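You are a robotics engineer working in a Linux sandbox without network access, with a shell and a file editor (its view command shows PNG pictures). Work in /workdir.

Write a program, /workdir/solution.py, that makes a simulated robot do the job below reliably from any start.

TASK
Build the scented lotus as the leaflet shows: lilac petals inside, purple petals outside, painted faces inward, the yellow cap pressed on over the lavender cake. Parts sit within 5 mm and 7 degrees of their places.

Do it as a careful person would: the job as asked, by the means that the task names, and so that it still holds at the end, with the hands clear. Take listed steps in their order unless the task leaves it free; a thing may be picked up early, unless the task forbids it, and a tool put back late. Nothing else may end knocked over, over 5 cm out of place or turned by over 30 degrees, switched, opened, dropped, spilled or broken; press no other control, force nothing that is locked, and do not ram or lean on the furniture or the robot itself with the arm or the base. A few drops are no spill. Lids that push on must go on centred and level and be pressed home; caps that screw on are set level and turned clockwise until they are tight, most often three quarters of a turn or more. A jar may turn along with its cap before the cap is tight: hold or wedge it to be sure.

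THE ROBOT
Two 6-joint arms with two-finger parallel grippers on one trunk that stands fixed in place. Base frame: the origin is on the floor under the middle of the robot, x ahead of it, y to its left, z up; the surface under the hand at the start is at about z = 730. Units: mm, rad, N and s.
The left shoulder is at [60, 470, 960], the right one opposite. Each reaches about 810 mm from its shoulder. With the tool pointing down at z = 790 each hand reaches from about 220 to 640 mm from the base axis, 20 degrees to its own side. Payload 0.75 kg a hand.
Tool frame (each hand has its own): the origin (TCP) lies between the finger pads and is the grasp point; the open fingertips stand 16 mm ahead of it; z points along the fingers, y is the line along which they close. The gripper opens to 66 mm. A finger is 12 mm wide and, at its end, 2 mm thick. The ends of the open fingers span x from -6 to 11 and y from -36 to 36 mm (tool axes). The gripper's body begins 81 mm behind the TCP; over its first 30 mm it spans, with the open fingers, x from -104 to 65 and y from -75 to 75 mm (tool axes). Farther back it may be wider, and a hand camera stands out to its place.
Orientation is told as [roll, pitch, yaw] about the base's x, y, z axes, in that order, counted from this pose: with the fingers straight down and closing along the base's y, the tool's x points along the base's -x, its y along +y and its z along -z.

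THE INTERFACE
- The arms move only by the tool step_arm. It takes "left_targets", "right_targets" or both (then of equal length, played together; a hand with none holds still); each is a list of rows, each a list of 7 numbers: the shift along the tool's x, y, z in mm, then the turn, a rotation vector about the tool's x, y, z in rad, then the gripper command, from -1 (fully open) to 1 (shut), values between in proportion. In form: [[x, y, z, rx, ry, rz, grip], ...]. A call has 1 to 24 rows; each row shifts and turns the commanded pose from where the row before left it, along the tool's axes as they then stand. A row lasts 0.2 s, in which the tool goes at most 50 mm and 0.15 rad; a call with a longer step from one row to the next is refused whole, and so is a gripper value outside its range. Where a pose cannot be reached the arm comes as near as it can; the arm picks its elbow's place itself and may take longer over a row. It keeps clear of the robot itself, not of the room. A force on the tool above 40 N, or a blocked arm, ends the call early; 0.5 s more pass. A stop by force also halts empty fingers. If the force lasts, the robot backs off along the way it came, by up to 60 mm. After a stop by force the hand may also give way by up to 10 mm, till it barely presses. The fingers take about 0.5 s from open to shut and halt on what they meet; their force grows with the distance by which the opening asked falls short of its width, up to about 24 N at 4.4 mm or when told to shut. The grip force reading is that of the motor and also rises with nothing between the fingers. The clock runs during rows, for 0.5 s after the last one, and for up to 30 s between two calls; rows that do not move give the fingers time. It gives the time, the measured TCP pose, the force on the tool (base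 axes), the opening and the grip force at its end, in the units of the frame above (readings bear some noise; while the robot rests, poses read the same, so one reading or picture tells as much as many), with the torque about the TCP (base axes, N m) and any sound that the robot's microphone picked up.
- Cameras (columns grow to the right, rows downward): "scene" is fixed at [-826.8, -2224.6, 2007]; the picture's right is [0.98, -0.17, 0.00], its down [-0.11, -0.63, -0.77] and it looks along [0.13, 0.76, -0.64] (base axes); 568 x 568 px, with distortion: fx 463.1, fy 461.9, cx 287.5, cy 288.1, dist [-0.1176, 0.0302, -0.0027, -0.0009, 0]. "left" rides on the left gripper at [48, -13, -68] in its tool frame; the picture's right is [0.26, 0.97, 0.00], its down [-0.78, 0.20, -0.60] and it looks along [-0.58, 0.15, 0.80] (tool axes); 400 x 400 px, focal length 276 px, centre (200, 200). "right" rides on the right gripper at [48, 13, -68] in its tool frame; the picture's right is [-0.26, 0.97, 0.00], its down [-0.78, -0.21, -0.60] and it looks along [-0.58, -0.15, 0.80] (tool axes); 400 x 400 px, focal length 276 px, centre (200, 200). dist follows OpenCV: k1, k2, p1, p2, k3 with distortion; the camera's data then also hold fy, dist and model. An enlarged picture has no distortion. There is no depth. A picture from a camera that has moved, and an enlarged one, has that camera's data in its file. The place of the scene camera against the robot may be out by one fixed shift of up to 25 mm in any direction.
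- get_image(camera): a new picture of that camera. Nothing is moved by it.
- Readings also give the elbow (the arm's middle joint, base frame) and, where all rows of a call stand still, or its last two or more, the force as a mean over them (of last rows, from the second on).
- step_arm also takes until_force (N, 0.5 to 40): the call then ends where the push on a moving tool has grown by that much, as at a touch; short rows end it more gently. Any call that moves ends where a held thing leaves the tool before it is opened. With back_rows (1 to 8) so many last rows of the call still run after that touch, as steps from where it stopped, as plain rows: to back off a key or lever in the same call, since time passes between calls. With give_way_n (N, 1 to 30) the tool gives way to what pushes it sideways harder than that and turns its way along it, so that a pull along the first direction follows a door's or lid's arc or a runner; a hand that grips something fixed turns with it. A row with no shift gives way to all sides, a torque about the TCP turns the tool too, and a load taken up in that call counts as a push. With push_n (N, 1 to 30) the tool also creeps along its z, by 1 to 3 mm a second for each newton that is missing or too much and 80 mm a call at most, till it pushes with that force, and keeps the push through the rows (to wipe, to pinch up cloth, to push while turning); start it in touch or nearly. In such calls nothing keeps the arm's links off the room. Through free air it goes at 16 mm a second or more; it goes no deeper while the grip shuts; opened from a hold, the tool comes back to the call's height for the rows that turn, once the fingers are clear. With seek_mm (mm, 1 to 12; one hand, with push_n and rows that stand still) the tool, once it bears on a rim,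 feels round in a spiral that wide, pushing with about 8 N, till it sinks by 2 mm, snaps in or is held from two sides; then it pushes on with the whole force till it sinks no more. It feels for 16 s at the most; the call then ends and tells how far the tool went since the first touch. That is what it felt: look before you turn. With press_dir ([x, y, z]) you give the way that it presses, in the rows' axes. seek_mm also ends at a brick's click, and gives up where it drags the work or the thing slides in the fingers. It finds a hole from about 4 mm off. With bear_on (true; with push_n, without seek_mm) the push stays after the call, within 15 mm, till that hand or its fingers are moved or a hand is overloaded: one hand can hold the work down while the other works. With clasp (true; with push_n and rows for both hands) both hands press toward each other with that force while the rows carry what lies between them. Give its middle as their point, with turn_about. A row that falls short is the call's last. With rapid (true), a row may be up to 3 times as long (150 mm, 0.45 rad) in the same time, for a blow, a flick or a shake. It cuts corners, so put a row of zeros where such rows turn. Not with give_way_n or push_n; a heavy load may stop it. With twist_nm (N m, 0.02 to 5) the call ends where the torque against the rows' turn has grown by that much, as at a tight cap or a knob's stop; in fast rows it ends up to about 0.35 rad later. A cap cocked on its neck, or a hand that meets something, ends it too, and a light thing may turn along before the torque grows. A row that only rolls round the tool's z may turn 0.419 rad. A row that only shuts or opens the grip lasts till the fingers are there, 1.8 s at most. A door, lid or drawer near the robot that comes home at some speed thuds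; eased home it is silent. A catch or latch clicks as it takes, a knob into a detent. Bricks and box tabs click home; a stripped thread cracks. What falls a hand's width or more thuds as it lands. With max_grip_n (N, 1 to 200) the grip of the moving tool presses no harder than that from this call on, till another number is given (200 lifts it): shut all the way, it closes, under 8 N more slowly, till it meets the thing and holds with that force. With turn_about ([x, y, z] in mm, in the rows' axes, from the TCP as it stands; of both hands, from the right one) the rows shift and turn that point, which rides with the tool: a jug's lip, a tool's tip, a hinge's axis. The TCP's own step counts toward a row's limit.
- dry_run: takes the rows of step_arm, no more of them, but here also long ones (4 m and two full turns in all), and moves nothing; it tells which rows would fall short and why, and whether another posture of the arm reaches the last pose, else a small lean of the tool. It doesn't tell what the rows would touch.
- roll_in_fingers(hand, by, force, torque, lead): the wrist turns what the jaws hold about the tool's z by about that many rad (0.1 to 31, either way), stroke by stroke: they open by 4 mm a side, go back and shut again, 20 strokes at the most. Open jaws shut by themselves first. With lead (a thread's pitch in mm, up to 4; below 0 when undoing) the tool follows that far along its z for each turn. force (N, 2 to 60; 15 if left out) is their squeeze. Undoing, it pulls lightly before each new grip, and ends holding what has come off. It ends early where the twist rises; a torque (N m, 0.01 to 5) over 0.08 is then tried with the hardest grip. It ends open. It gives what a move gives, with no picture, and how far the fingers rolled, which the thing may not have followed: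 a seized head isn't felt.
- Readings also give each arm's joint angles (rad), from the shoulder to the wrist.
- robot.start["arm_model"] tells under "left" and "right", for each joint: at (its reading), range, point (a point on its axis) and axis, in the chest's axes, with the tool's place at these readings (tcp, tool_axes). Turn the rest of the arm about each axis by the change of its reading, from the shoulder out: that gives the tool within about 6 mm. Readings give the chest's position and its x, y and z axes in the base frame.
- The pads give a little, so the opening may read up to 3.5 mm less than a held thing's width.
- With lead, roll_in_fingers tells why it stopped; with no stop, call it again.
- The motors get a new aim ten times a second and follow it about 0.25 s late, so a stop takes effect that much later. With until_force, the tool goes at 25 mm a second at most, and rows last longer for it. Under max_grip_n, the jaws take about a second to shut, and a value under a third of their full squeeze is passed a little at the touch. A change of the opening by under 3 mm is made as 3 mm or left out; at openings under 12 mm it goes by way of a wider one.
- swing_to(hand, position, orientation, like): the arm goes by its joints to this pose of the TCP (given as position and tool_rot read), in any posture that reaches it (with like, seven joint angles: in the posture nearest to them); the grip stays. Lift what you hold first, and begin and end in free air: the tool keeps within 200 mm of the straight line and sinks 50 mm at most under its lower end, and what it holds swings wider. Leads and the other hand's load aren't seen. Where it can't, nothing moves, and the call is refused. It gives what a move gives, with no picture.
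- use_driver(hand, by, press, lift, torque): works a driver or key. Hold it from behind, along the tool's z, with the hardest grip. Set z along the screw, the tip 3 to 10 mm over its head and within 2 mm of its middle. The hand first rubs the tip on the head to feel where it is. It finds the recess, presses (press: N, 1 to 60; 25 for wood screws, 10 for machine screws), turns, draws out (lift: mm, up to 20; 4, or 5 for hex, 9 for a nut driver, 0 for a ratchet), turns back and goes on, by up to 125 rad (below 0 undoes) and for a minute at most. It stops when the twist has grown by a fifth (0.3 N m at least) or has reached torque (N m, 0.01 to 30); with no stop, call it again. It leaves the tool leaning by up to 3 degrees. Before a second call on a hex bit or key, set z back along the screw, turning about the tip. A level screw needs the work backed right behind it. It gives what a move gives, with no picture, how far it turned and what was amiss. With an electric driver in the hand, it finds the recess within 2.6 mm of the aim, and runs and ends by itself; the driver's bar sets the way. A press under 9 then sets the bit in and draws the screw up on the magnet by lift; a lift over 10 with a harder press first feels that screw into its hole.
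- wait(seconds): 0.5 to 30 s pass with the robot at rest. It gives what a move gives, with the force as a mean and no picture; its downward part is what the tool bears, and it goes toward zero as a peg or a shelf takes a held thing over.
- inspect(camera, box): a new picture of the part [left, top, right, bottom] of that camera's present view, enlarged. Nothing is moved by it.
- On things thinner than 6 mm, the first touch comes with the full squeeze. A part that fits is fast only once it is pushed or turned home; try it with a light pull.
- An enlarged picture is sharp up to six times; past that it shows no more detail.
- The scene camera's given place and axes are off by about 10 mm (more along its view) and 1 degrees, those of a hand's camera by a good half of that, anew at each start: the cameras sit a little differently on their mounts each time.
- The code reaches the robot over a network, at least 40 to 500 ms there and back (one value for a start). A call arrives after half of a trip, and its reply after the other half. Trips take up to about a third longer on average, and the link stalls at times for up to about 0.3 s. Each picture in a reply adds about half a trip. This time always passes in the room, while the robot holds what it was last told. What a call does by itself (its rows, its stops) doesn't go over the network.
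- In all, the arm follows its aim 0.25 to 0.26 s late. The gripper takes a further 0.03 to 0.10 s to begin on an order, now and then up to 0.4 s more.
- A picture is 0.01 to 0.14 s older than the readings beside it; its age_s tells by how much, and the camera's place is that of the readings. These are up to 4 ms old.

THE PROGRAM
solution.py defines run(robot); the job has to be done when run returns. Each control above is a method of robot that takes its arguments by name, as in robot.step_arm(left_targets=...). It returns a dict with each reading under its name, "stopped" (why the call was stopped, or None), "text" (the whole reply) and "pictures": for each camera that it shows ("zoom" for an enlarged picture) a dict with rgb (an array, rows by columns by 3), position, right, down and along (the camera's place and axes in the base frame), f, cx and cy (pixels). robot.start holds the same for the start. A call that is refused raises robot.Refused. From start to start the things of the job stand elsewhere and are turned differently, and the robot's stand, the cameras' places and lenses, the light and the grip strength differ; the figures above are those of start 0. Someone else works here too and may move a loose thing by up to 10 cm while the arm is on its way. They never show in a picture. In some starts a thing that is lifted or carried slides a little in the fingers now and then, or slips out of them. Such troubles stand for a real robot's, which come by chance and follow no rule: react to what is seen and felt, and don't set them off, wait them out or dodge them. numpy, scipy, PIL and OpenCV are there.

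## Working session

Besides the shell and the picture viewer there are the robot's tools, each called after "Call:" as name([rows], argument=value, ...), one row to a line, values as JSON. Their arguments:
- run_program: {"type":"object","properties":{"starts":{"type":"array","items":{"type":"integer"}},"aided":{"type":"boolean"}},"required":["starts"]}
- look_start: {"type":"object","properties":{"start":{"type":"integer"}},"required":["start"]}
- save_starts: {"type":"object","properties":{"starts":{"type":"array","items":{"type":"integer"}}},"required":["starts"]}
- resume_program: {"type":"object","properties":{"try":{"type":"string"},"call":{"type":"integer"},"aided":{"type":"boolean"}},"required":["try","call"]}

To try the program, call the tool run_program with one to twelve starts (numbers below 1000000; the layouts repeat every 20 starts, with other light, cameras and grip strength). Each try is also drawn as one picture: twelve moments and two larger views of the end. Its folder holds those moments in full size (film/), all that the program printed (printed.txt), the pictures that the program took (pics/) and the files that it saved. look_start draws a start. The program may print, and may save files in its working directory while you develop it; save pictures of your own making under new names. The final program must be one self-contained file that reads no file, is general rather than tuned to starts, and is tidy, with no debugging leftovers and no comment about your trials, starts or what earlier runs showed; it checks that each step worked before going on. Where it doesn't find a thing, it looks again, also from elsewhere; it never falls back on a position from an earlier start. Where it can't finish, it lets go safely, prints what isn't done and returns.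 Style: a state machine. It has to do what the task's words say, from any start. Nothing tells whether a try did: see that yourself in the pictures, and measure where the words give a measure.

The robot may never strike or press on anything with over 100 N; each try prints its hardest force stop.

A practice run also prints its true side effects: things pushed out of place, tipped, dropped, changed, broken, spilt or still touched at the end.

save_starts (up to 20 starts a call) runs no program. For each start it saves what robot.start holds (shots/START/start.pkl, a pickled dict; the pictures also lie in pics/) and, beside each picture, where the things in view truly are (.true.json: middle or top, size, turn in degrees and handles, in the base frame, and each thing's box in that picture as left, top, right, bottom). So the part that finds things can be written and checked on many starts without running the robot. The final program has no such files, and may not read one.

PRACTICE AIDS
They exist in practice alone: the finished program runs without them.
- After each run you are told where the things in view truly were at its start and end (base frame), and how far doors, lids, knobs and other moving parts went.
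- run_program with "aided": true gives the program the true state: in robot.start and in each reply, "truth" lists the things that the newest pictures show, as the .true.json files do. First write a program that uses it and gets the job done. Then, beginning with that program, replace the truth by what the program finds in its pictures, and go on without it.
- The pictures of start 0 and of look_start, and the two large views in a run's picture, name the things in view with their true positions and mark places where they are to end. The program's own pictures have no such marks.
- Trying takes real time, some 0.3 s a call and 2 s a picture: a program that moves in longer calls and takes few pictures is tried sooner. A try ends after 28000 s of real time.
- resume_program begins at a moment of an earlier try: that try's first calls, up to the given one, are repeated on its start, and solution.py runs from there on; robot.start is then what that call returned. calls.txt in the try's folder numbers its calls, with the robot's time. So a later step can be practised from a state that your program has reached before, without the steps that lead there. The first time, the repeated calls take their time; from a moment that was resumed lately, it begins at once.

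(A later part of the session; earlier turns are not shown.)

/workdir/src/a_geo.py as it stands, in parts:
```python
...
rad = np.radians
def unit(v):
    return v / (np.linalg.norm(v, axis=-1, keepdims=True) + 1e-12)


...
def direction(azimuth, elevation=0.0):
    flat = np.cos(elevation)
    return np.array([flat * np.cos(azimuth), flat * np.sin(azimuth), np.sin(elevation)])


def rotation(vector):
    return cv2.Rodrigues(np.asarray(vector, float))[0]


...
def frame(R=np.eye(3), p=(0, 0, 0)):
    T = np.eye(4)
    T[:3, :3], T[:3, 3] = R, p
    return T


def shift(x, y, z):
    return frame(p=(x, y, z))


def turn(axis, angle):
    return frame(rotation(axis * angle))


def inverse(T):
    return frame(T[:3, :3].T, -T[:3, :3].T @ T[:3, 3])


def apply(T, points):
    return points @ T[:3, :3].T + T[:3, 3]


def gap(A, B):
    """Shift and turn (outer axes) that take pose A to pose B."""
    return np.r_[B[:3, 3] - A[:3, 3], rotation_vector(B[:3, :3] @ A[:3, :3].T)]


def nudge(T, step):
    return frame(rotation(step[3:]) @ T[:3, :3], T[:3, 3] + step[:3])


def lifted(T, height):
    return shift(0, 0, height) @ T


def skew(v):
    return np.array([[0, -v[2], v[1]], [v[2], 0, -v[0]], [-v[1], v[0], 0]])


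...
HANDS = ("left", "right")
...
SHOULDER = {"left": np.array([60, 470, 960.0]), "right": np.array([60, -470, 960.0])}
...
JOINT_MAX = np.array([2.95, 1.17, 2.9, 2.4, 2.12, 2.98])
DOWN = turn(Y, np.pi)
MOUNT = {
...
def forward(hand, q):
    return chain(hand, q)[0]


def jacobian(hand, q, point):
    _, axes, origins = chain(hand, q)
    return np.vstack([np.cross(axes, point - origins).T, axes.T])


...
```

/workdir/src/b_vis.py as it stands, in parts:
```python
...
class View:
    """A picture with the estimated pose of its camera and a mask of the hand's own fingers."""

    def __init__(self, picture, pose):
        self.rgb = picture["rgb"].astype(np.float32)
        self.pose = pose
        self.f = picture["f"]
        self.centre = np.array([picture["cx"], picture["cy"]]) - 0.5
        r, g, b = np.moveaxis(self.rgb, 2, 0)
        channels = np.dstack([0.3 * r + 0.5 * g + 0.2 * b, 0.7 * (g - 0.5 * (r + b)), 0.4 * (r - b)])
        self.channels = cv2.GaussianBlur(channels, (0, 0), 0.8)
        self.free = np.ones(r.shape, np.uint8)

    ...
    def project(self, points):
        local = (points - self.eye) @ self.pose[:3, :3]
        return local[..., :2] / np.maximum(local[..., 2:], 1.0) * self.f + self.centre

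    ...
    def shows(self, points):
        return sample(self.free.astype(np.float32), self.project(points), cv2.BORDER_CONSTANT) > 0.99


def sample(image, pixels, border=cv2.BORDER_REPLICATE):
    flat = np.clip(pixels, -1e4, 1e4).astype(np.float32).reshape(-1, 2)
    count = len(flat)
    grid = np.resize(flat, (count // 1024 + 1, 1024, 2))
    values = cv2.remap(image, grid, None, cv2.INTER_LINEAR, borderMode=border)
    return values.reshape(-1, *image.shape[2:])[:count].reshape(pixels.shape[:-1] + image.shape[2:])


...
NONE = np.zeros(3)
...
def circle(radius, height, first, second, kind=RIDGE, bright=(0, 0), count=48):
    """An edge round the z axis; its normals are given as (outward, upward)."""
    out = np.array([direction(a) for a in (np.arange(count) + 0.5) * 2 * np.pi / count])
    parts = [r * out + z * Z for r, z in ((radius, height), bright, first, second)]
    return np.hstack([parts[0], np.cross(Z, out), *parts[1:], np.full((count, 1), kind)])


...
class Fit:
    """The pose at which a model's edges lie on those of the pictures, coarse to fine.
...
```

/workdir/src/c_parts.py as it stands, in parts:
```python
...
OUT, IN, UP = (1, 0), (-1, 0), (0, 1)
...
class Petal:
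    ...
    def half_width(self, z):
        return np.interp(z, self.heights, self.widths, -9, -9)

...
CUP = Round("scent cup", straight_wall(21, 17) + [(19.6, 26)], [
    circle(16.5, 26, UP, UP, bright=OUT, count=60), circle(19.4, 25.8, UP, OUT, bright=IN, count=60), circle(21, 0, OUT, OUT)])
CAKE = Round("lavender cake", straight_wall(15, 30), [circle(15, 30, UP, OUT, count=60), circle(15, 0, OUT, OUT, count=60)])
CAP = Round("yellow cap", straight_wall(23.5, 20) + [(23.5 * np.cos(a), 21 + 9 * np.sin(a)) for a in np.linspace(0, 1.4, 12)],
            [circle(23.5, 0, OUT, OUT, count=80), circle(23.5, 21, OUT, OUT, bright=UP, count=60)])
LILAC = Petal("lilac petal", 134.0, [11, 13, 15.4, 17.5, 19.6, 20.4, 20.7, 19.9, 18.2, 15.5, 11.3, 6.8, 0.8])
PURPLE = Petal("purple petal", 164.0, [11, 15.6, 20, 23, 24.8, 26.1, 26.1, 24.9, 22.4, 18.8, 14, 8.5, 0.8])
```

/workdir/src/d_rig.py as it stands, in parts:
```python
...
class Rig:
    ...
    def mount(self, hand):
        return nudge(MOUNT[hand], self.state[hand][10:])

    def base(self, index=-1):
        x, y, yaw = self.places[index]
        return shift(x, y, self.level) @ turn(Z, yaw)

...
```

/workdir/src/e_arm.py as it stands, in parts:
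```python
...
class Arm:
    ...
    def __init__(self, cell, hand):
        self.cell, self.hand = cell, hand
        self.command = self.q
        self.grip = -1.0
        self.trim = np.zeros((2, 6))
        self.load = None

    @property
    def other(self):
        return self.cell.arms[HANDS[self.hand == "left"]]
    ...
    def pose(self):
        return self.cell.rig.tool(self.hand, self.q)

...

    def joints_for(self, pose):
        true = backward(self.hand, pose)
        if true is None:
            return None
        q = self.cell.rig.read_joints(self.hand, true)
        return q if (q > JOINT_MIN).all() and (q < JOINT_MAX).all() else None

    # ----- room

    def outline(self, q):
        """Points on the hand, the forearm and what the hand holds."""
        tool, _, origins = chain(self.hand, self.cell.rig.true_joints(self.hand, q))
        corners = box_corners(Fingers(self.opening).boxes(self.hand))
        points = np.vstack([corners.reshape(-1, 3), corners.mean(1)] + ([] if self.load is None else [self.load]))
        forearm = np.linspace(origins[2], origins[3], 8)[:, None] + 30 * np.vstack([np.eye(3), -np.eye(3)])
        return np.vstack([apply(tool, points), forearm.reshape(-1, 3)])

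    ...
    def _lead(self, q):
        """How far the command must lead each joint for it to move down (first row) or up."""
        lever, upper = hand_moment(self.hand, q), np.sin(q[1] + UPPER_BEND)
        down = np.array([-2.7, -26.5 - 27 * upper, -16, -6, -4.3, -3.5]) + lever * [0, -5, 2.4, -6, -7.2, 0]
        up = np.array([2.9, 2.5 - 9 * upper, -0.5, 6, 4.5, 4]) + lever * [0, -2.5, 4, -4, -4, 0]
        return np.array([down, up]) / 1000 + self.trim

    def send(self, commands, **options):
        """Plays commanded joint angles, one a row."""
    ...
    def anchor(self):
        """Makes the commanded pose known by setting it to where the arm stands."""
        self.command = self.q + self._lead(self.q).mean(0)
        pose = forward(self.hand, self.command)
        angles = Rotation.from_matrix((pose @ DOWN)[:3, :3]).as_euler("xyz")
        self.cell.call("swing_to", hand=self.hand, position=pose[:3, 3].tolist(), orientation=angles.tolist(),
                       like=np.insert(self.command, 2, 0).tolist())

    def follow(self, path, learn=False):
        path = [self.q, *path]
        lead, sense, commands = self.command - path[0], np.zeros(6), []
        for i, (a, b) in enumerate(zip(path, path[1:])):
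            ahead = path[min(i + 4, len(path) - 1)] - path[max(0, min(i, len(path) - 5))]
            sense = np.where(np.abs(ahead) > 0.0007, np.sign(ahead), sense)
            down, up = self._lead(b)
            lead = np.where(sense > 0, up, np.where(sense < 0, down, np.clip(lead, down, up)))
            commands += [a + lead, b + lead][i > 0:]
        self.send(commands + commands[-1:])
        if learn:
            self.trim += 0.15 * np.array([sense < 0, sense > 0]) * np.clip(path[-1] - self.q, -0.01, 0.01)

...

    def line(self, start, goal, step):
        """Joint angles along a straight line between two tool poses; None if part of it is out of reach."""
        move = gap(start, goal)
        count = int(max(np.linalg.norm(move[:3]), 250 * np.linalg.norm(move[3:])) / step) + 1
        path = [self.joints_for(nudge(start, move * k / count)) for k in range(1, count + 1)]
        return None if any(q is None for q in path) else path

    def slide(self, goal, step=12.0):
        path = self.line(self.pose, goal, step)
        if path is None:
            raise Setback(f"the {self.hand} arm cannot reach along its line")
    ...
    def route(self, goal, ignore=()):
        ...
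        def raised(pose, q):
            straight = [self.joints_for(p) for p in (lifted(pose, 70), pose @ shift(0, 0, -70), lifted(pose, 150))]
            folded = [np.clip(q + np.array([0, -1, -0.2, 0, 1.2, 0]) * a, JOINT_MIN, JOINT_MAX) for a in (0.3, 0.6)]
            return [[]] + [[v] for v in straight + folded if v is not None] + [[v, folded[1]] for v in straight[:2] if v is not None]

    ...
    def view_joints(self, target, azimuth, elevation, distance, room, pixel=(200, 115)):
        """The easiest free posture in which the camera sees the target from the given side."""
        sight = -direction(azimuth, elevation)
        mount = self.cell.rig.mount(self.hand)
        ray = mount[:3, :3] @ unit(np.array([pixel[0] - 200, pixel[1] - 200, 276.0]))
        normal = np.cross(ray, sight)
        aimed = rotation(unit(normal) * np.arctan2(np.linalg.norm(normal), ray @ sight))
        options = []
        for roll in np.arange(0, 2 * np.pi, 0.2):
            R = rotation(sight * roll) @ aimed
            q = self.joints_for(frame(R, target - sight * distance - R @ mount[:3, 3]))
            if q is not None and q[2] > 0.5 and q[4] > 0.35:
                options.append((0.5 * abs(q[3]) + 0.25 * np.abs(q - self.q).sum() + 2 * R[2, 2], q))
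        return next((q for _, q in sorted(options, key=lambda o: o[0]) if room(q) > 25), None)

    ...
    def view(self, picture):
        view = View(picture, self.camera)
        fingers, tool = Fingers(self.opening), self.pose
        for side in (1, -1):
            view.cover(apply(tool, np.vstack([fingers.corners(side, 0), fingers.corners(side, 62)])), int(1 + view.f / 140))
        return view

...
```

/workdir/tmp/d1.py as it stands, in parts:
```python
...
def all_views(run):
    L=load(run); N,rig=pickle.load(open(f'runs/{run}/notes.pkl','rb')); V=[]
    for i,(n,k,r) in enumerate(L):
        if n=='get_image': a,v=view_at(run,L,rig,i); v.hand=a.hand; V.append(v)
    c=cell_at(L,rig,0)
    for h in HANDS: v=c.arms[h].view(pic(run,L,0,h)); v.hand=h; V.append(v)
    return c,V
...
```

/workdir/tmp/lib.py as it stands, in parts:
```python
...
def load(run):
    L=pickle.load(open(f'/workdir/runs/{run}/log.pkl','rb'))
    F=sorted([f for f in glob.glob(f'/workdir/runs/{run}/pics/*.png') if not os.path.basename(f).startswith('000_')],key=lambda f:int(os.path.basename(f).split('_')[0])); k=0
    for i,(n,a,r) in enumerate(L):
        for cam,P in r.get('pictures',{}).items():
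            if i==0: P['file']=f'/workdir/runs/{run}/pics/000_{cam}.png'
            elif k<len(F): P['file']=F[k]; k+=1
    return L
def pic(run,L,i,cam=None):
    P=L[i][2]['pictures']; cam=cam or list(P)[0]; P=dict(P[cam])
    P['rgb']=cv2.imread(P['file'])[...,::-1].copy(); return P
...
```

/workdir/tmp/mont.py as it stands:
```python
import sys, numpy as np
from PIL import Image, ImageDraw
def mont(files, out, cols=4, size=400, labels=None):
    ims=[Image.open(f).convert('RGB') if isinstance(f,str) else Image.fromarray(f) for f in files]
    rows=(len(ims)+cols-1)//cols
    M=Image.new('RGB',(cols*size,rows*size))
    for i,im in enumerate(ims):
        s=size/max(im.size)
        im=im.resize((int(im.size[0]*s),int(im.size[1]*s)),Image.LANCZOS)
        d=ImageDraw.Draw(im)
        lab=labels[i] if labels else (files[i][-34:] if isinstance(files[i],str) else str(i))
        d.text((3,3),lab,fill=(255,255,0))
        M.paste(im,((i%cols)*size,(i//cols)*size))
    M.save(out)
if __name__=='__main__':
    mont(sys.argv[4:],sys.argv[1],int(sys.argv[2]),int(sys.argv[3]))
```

View /workdir/tmp/m.png

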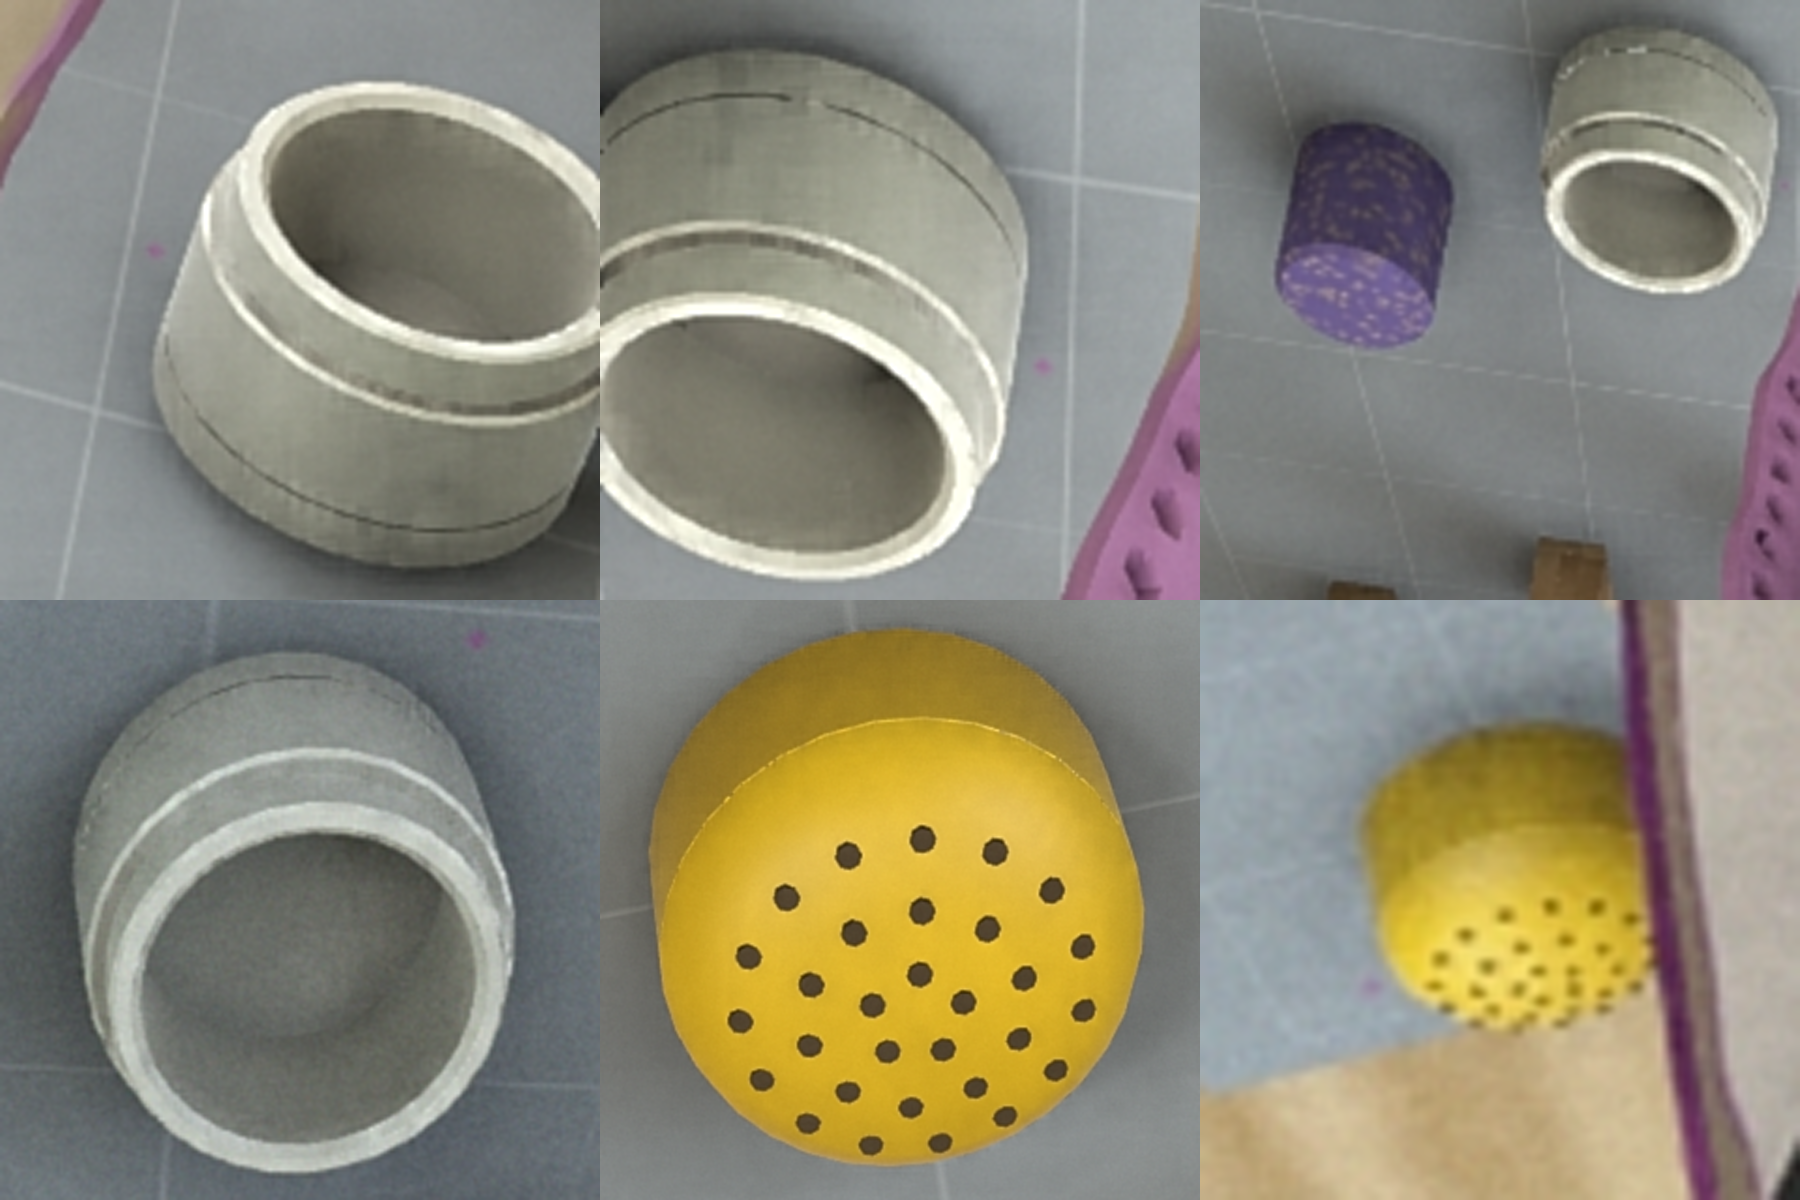

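```bash
cd /workdir && cat > src/g_find.py <<'E'


# ----------------------------------------------------------- finding parts

def ramp(value, low, high):
    return np.clip((value - low) / (high - low), 0, 1)


def board_tone(views, base):
    """The colour in which a camera shows the grey board round the base."""
    ring = apply(base, np.vstack([circle(r, 0, UP, UP, count=40)[:, :3] for r in (125, 140)]))
    return np.median(np.vstack([sample(view.rgb, view.project(ring))[view.shows(ring)] for view in views]), 0)


def tints(view):
    """Per pixel: brightness of the weaker of green and blue, and red and blue against green."""
    r, g, b = np.moveaxis((cv2.GaussianBlur(view.rgb, (0, 0), 0.6) + 3) / (view.tone + 3).astype(np.float32), 2, 0)
    return np.minimum(g, b), np.log(r / g), np.log(b / g)


def colour_mask(view, model):
    """How much each pixel looks like the part, from 0 to 1. Both kinds of petal share one mask."""
    white, red, blue = tints(view)
    if model is CUP:
        return ramp(white, 0.75, 1.5)
    if model is CAP:
        return ramp(-blue, 0.7, 0.95) * ramp(red, -0.1, 0.05) * ramp(-red, -0.5, -0.35)
    if model is CAKE:
        return ramp(blue, 0.12, 0.28) * ramp(blue - red, 0.03, 0.13)
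    petal = ramp(blue, 0.0, 0.15) * ramp(red, 0.12, 0.25) * ramp(red - blue, -0.14, -0.04)
    return cv2.morphologyEx(petal, cv2.MORPH_CLOSE, np.ones((5, 5)))


def peaks(spots, scores, least, apart, most):
    """Indices of the best spots that lie well apart."""
    chosen, scores = [], scores.copy()
    while len(chosen) < most and scores.max(initial=least) > least:
        chosen.append(scores.argmax())
        scores[np.linalg.norm(spots - spots[chosen[-1]], axis=1) < apart] = least
    return chosen


def floor_grid(centre, half, step=3.0):
    xs, ys = (np.arange(-h, h + 1, step) for h in half)
    return centre + np.stack(np.broadcast_arrays(xs[:, None], ys, 0.0), 2)


def round_candidates(views, model, grid):
    """Spots at which the pictures show a patch of the part's colour and size (the cup: its bright rim)."""
    ring = np.array([direction(a) for a in np.arange(12) * np.pi / 6])
    total, seen = np.zeros(grid.shape[:2]), np.zeros(grid.shape[:2])
    for view in views:
        mask, score = colour_mask(view, model), np.zeros(grid.shape[:2])
        tops = grid + model.length * (1 if model is CUP else 0.65) * Z
        shown = view.shows(tops)
        tops = tops[shown][:, None]
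        if model is CUP:
            inner, lip, outer = (sample(mask, view.project(tops + r * ring)) for r in (10, 18, 29))
            score[shown] = np.clip(2.5 * (lip - np.maximum(inner, outer)), -0.5, 1).mean(1)
        else:
            size = view.f / np.maximum(apply(inverse(view.pose), tops)[..., 2:], 1) * ring[:, :2]
            inner, outer = (sample(mask, view.project(tops) + r * size) for r in (0.6 * model.radius, 1.2 * model.radius + 9))
            score[shown] = (inner - outer).mean(1)
        total += 0.3 * score + 0.7 * cv2.dilate(score, np.ones((5, 5))) * shown
        seen += shown
    spots, scores = grid.reshape(-1, 3), (total / (seen + 0.6)).ravel()
    return [(spots[i], scores[i]) for i in peaks(spots, scores, 0.2, 40, 3)]


def mask_share(views, masks, points):
    """For each row of points the share that falls on the masks, over all pictures that show them."""
    total, seen = np.zeros(len(points)), np.zeros(len(points))
    for view, mask in zip(views, masks):
        shown = view.shows(points)
        total += (sample(mask, view.project(points)) * shown).sum(1)
        seen += shown.sum(1)
    return total / (seen + 0.2 * points.shape[1])


def petal_candidates(views, grid):
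    """Upright petals whose outline fits the patches of petal colour: (model, pose, score)."""
    masks = [colour_mask(view, LILAC) for view in views]
    depths = [mask * ramp(tints(view)[1], 0.5, 0.7) for view, mask in zip(views, masks)]
    spots = grid.reshape(-1, 3) + HOLDER_FLOOR * Z
    spine = np.linspace(35, 115, 6)[:, None] * Z
    spots = spots[mask_share(views, masks, spots[:, None] + spine) > 0.4]
    purple = mask_share(views, depths, spots[:, None] + spine) > 0.2
    yaws, found = rad(np.arange(0, 180, 20)), []
    for model, own in ((LILAC, spots[~purple]), (PURPLE, spots[purple])):
        heights = np.linspace(30, model.length - 12, 8)
        inside = np.array([[0, k * model.half_width(z), z] for z in heights for k in (-0.75, 0, 0.75)])
        outside = np.array([[0, k * (model.half_width(z) + 7), z] for z in heights for k in (-1, 1)] +
                           [[0, y, z] for y in (-8, 0, 8) for z in (2, model.length + 12)])
        inner, outer = (np.array([mask_share(views, masks, own[:, None] + apply(turn(Z, yaw), p)) for yaw in yaws])
                        for p in (inside, outside))
        scores = inner - 0.8 * outer
        found += [(model, shift(*own[i]) @ turn(Z, yaws[scores[:, i].argmax()]), scores[:, i].max())
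                  for i in peaks(own, scores.max(0), 0.3, 35, 8)]
    return found
E
echo '
HOLDER_FLOOR = 4.0' >> src/c_parts.py
cat > tmp/d2.py <<'E'
__name__='x'
exec(open('/workdir/tmp/d1.py').read())
TR={1:((314,340),(349,220),(465,-132)),14:((525,261),(730,375),(589,-140)),15:((581,316),(504,431),(477,-169)),17:((455,505),(588,440),(313,-8))}
B={1:(465,30),14:(565,30),15:(465,30),17:(515,130)}
for s in (1,14,15,17):
    c,V=all_views(f'009_start{s}')
    tone={h:board_tone([v for v in V if v.hand==h],c.rig.base()) for h in HANDS}
    for v in V: v.tone=tone[v.hand]
    off=c.rig.base()[:3,3]-[*B[s],739]; C=c.rig.base()[:3,3]
    G=floor_grid(C,(320,620))
    for m,t in zip((CUP,CAKE,CAP),TR[s]):
        t0=time.time()
        for p,sc in round_candidates(V,m,G):
            vs=[v for v in V if v.shows(p+m.points).mean()>.8]
            f=Fit(vs,m,shift(*p),[8,8,6,.02,.02,.01],[5,4,3,2,1.5,1],contrast=3)
            print(s,m.name,(p-off)[:2]-t,round(sc,2),len(vs),round(f.match,2),f.pose[:3,3]-off-[*t,739],round(time.time()-t0,1))
    t0=time.time(); out=[]
    for m,p,sc in petal_candidates(V,G):
        vs=[v for v in V if v.shows(apply(p,m.points)).mean()>.6]
        f=Fit(vs,m,p,[8,8,2,.06,.06,.3],[5,4,3,2,1.5,1],contrast=3)
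        out.append(f'{m.name[0]}{(f.pose[:2,3]-C[:2]+[465,30]).round()} {sc:.2f} {f.match:.2f}')
    print('  ',*out,round(time.time()-t0,1),sep=' | ')
E
python3 tmp/d2.py
```

```text
1 scent cup [-1. -3.] 0.8 5 0.76 [-0.31 -2.   -0.88] 0.6
1 lavender cake [-6.  0.] 0.85 3 0.75 [ 0.65 -1.38  0.17] 0.2
1 yellow cap [-2. -2.] 0.89 6 0.68 [ 1.78 -0.62 -2.24] 0.3
   | l[543. 404.] 0.75 0.57 | l[425. 327.] 0.73 0.65 | l[366. 291.] 0.68 0.65 | l[486. 365.] 0.66 0.61 | l[306. 252.] 0.59 0.65 | l[ 307. -195.] 0.35 0.59 | l[511. 384.] 0.31 0.38 | p[ 368. -232.] 0.81 0.62 | p[ 427. -269.] 0.81 0.64 | p[ 547. -342.] 0.72 0.64 | p[ 487. -305.] 0.63 0.63 | p[ 308. -195.] 0.53 0.65 | p[ 516. -318.] 0.31 0.42 | p[ 451. -282.] 0.31 0.30 | 1.4
14 scent cup [-1. -2.] 0.64 5 0.67 [-0.3  -0.03 -2.  ] 0.6
14 lavender cake [-17.  -5.] 0.62 4 0.54 [  1.6    2.5  -15.16] 0.3
14 yellow cap [-2.  6.] 0.91 8 0.69 [ 1.44  0.33 -1.99] 0.3
   | l[544. 404.] 0.80 0.58 | l[425. 328.] 0.72 0.65 | l[366. 291.] 0.70 0.64 | l[485. 367.] 0.66 0.59 | l[305. 254.] 0.59 0.67 | l[ 308. -195.] 0.32 0.57 | l[559. 416.] 0.32 0.45 | p[ 538. -340.] 0.75 0.54 | p[ 428. -268.] 0.62 0.60 | p[ 370. -231.] 0.59 0.62 | p[ 487. -304.] 0.56 0.61 | p[ 308. -192.] 0.42 0.65 | p[ 556. -365.] 0.37 0.33 | 1.5
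15 scent cup [-4. -3.] 0.63 7 0.68 [-1.84 -2.93  3.02] 0.6
15 lavender cake [-2. -1.] 0.56 6 0.62 [-0.77 -3.26 -0.5 ] 0.3
15 yellow cap [-5.  2.] 0.89 7 0.6 [ 0.13 -0.43 -3.34] 0.3
   | l[545. 400.] 0.75 0.54 | l[366. 290.] 0.71 0.60 | l[425. 326.] 0.70 0.58 | l[485. 364.] 0.66 0.57 | l[306. 252.] 0.59 0.58 | l[ 360. -231.] 0.43 0.52 | l[667. -41.] 0.32 0.39 | l[ 303. -198.] 0.31 0.63 | p[ 422. -268.] 0.77 0.57 | p[ 364. -230.] 0.71 0.61 | p[ 541. -341.] 0.68 0.59 | p[ 487. -305.] 0.63 0.59 | p[ 302. -192.] 0.49 0.58 | p[ 562. -374.] 0.36 0.35 | p[ 504. -325.] 0.30 0.33 | 1.4
17 scent cup [-5. -2.] 0.65 4 0.68 [-3.68 -3.04  0.27] 0.6
17 lavender cake [-3. -3.] 0.76 6 0.66 [-2.87 -0.53 -0.57] 0.3
17 yellow cap [ 5. -5.] 0.68 3 0.7 [ 0.2  -3.26 -4.53] 0.3
   | l[423. 327.] 0.83 0.63 | l[539. 402.] 0.79 0.55 | l[364. 290.] 0.74 0.64 | l[483. 365.] 0.69 0.62 | l[304. 252.] 0.62 0.63 | l[494. 376.] 0.34 0.44 | l[ 310. -188.] 0.32 0.54 | l[ 368. -244.] 0.32 0.46 | p[ 549. -341.] 0.70 0.62 | p[ 488. -305.] 0.65 0.63 | p[ 429. -269.] 0.63 0.64 | p[ 369. -233.] 0.62 0.63 | p[ 308. -194.] 0.35 0.69 | p[ 510. -317.] 0.33 0.44 | 1.5
```

```bash
cd /workdir && cat > tmp/paint.py <<'E'
exec(open('/workdir/tmp/lib.py').read())
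run='008_start0'; L=load(run); N,rig=pickle.load(open(f'runs/{run}/notes.pkl','rb'))
ims=[]
for n in N:
    if n[1]=='show':
        P=pic(run,L,n[0]); ims.append(P['rgb'])
mont(ims[::2],'tmp/m.png',4,400)
E
python3 tmp/paint.py; cat runs/008_start0/printed.txt | head -50
```

```text
mount left True
mount right True
left 0 0.74 0.69 [476.32  35.58   1.48] 745.6
left 1 0.72 0.7 [474.39  36.02   0.81] 743.9
left 2 0.74 0.7 [473.77  37.12   0.58] 745.4
right 0 0.74 0.72 [464.8   28.78  -0.62] 745.2
right 1 0.75 0.74 [465.02  28.44  -0.53] 745.0
right 2 0.72 0.7 [464.96  26.96  -0.52] 743.0
left [ 1.28 -0.11 -0.   -1.49 -1.9  -0.95  0.04 -0.02 -0.24  0.12  1.49  0.3   1.88  0.02 -0.36 -0.47]
right [-0.68 -0.83  0.85  1.26 -0.37 -0.89 -0.03  0.06 -0.2  -0.03  3.95 -4.66 -6.9   0.38 -0.05 -0.22]
grip 3.2 23.5
lift 2.9 [-0.3, -0.9, -5.3]
 sight left 0.69 0.63 [ 0.53 -1.06 -0.61  0.01  0.04  0.03]
 sight left 0.72 0.66 [-0.16 -0.09 -1.58  0.11  0.04 -0.05]
obs True
-2 [ 3.4  -0.01 -2.57] [-0.03 -0.4  -0.07] F [ 6.19 -1.55  4.49] 2.9 []
-8 [-1.51  0.78 -2.9 ] [0.07 0.34 0.28] F [ 9.1  -1.19  9.29] 3.2 []
-14 [-5.86  1.24 -3.67] [0.12 1.1  0.19] F [ 9.62 -1.03 15.23] 3.6 []
-20 [-7.87  1.7  -3.47] [0.4  1.37 0.07] F [10.03 -2.6  22.48] 4.0 []
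grip 3.2 23.8
lift 2.9 [-0.6, -1.3, -4.7]
no show 0
 sight right 0.69 0.69 [ 0.47 -0.69 -0.59 -0.07  0.19 -0.1 ]
 sight right 0.71 0.7 [ 1.31 -0.71 -0.18 -0.04 -0.09 -0.18]
obs True
-2 [-0.29  2.1  -1.98] [ 0.34  0.02 -0.27] F [ 5.86 -2.34  6.61] 2.9 []
-8 [ 0.08  2.4  -7.45] [ 0.29  0.08 -0.27] F [ 3.9  -1.87  5.27] 2.9 []
-14 [  0.25   2.39 -14.23] [ 0.17 -0.05 -0.29] F [ 5.77 -2.44  5.02] 2.9 []
-20 [ -1.01   3.25 -17.91] [ 0.35  0.13 -0.14] F [ 5.84 -2.44  7.3 ] 2.9 []
-26 [ -5.12   2.77 -19.08] [0.29 0.77 0.09] F [ 7.29 -3.83 19.18] 3.2 []
-32 [ -8.51   6.16 -19.66] [ 0.74  0.94 -0.03] F [ 9.46 -7.02 29.26] 3.6 []
-38 [-11.64   9.18 -21.51] [ 1.02  1.41 -0.17] F [12.16 -9.11 34.01] 4.0 []
```

View /workdir/tmp/m.png

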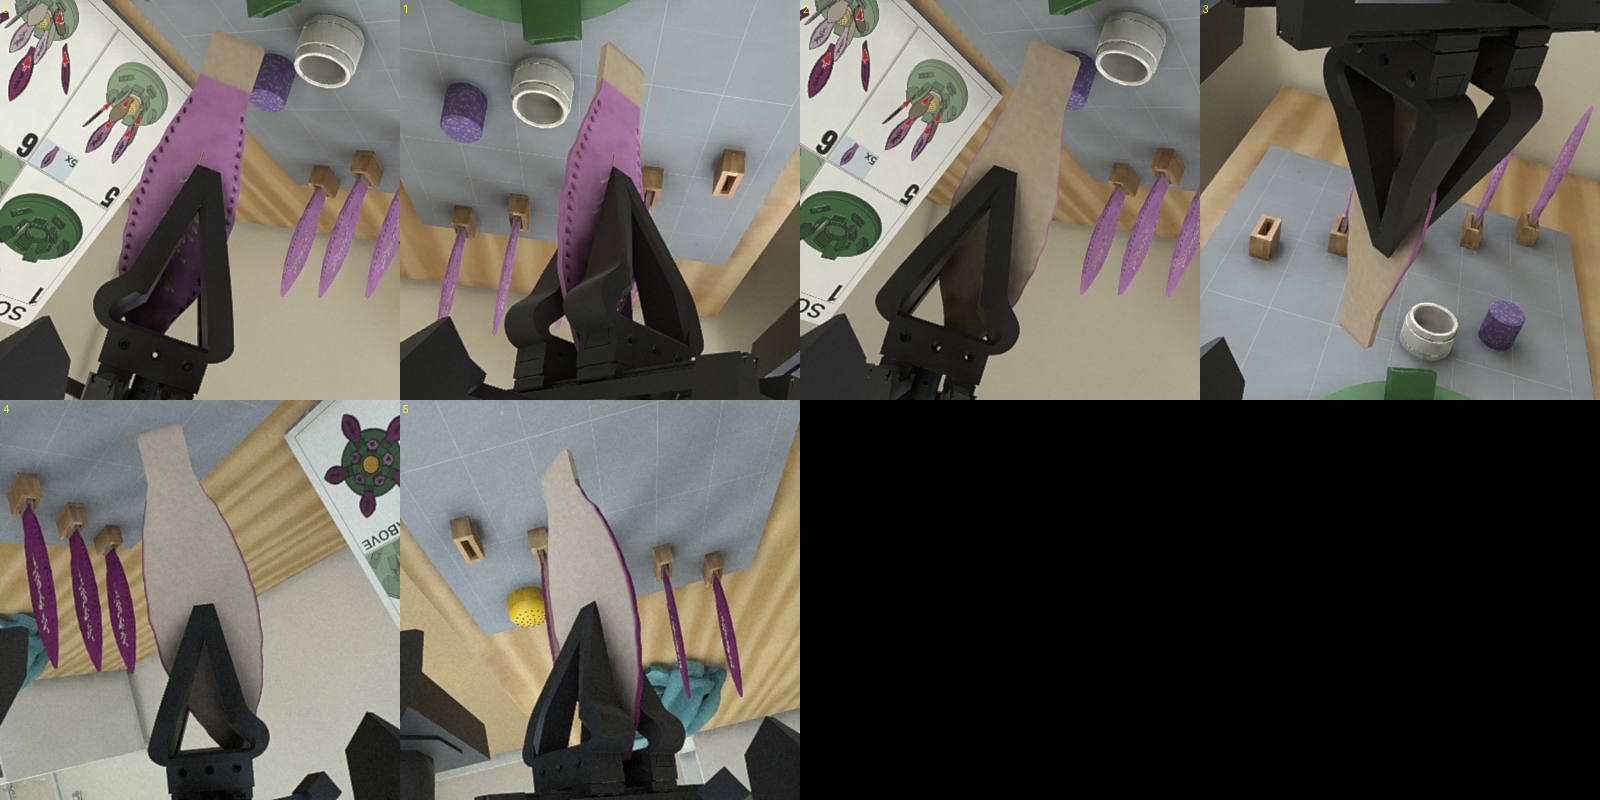

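Call:
look_start(start=15)

```text
time: 0.0
left_position: [374.1, 256.3, 1060.6]
left_tool_rot: [0.007, 0.009, 0.0]
left_wrist_force: [0.5, -0.2, -0.1]
left_torque: [0.01, 0.03, -0.01]
left_grip_width: 66.1
left_grasp_force: 0.0
left_joint angles: [0.599, 0.077, 0.0, 1.477, -0.002, 1.6, 0.597]
left_elbow: [127.9, 424.2, 1254.9]
right_position: [350.3, -50.5, 1005.8]
right_tool_rot: [-0.012, 0.007, 0.002]
right_wrist_force: [0.1, -0.4, -0.1]
right_torque: [-0.01, 0.0, -0.02]
right_grip_width: 66.1
right_grasp_force: 0.1
right_joint angles: [0.965, 0.579, 0.0, 0.901, 0.0, 1.677, 0.963]
right_elbow: [182.0, -294.0, 1177.8]
chest position: [0.0, 0.1, 960.1]
chest axes: [[1.0, 0.0004, 0.0], [-0.0004, 1.0, 0.0], [0.0, 0.0, 1.0]]
pictures: runs/010_start15/pics/000_scene.png, runs/010_start15/pics/000_right.png, runs/010_start15/pics/000_left.png
```

```bash
cd /workdir && python3 - <<'E'
s=open('src/a_geo.py').read()
s=s.replace('''def skew(v):''','''def about(pivot, vector):
    """A turn by this rotation vector about a point."""
    R = rotation(vector)
    return frame(R, pivot - R @ pivot)


def swing(a, b):
    """The shortest rotation vector that takes direction a to direction b."""
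    normal = np.cross(a, b)
    return unit(normal) * np.arctan2(np.linalg.norm(normal), a @ b)


def skew(v):''')
s=s.replace('''DOWN = turn(Y, np.pi)''','''STIFFNESS = np.array([140, 260, 260, 100, 200, 50]) * 1000.0
DOWN = turn(Y, np.pi)''')
open('src/a_geo.py','w').write(s)

s=open('src/e_arm.py').read()
s=s.replace('''        self.trim = np.zeros((2, 6))
''','''        self.trim = np.zeros((2, 6))
        self.strain = np.zeros(6)
''')
s=s.replace('''    # ----- room
''','''    def joints_near(self, pose, pivot):
        """Joint angles for the pose, leaned towards the shoulder about the pivot as little as the reach demands."""
        axis = unit(np.cross(Z, SHOULDER[self.hand] - pivot))
        for angle in rad(np.arange(0, 30, 0.25)):
            q = self.joints_for(about(pivot, axis * angle) @ pose)
            if q is not None and q[2] > 0.45:
                return q
        return None

    # ----- room
''')
s=s.replace('''        self.command = self.q + self._lead(self.q).mean(0)
''','''        self.command, self.strain = self.q + self._lead(self.q).mean(0), np.zeros(6)
''')
s=s.replace('''    def follow(self, path, learn=False):
        path = [self.q, *path]
        lead, sense, commands = self.command - path[0], np.zeros(6), []
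''','''    def follow(self, path, learn=False, force=NONE, point=NONE):
        """Moves through these joint angles, and ends with a point that rides with the tool pushing with a force."""
        path = [self.q, *path]
        strain = jacobian(self.hand, path[-1], apply(forward(self.hand, path[-1]), point))[:3].T @ force / STIFFNESS
        lead, sense, commands = self.command - self.strain - path[0], np.zeros(6), []
''')
s=s.replace('''        self.send(commands + commands[-1:])
''','''        commands = commands + np.linspace(self.strain, strain, len(commands) + 1)[1:]
        self.strain = strain
        self.send([*commands, commands[-1]])
''')
s=s.replace('''    def line(self, start, goal, step):
        """Joint angles along a straight line between two tool poses; None if part of it is out of reach."""
        move = gap(start, goal)
        count = int(max(np.linalg.norm(move[:3]), 250 * np.linalg.norm(move[3:])) / step) + 1
        path = [self.joints_for(nudge(start, move * k / count)) for k in range(1, count + 1)]
        return None if any(q is None for q in path) else path

    def slide(self, goal, step=12.0):
        path = self.line(self.pose, goal, step)
''','''    def line(self, start, goal, step, pivot=None):
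        """Joint angles along a straight line between two tool poses; None if part of it is out of reach.

        With a pivot (tool axes) the tool may lean about that point where the line runs out of reach."""
        move = gap(start, goal)
        count = int(max(np.linalg.norm(move[:3]), 250 * np.linalg.norm(move[3:])) / step) + 1
        poses = [nudge(start, move * k / count) for k in range(1, count + 1)]
        path = [self.joints_for(p) if pivot is None else self.joints_near(p, apply(p, pivot)) for p in poses]
        return None if any(q is None for q in path) else path

    def slide(self, goal, step=12.0, pivot=None):
        path = self.line(self.pose, goal, step, pivot)
''')
s=s.replace('''            straight = [self.joints_for(p) for p in (lifted(pose, 70), pose @ shift(0, 0, -70), lifted(pose, 150))]
''','''            straight = [self.joints_near(p, p[:3, 3]) for p in (lifted(pose, 70), pose @ shift(0, 0, -70), lifted(pose, 150))]
''')
s=s.replace('''        ray = mount[:3, :3] @ unit(np.array([pixel[0] - 200, pixel[1] - 200, 276.0]))
        normal = np.cross(ray, sight)
        aimed = rotation(unit(normal) * np.arctan2(np.linalg.norm(normal), ray @ sight))
''','''        aimed = rotation(swing(mount[:3, :3] @ unit(np.array([pixel[0] - 200, pixel[1] - 200, 276.0])), sight))
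''')
s=s.replace('''        view = View(picture, self.camera)
''','''        view = View(picture, self.camera, self.tone)
''')
s=s.replace('''        self.load = None

''','''        self.load = None
        self.tone = np.full(3, 130.0)

''',1)
open('src/e_arm.py','w').write(s)
s=open('src/b_vis.py').read()
s=s.replace('''    def __init__(self, picture, pose):
        self.rgb = picture["rgb"].astype(np.float32)
        self.pose = pose
''','''    def __init__(self, picture, pose, tone=None):
        self.rgb = picture["rgb"].astype(np.float32)
        self.pose, self.tone = pose, tone
''')
open('src/b_vis.py','w').write(s)
E
grep -n "anchor\|def view" src/*.py
```

```text
src/e_arm.py:116:                self.anchor()
src/e_arm.py:120:    def anchor(self):
src/e_arm.py:222:    def view_joints(self, target, azimuth, elevation, distance, room, pixel=(200, 115)):
src/e_arm.py:245:    def view(self, picture):
```

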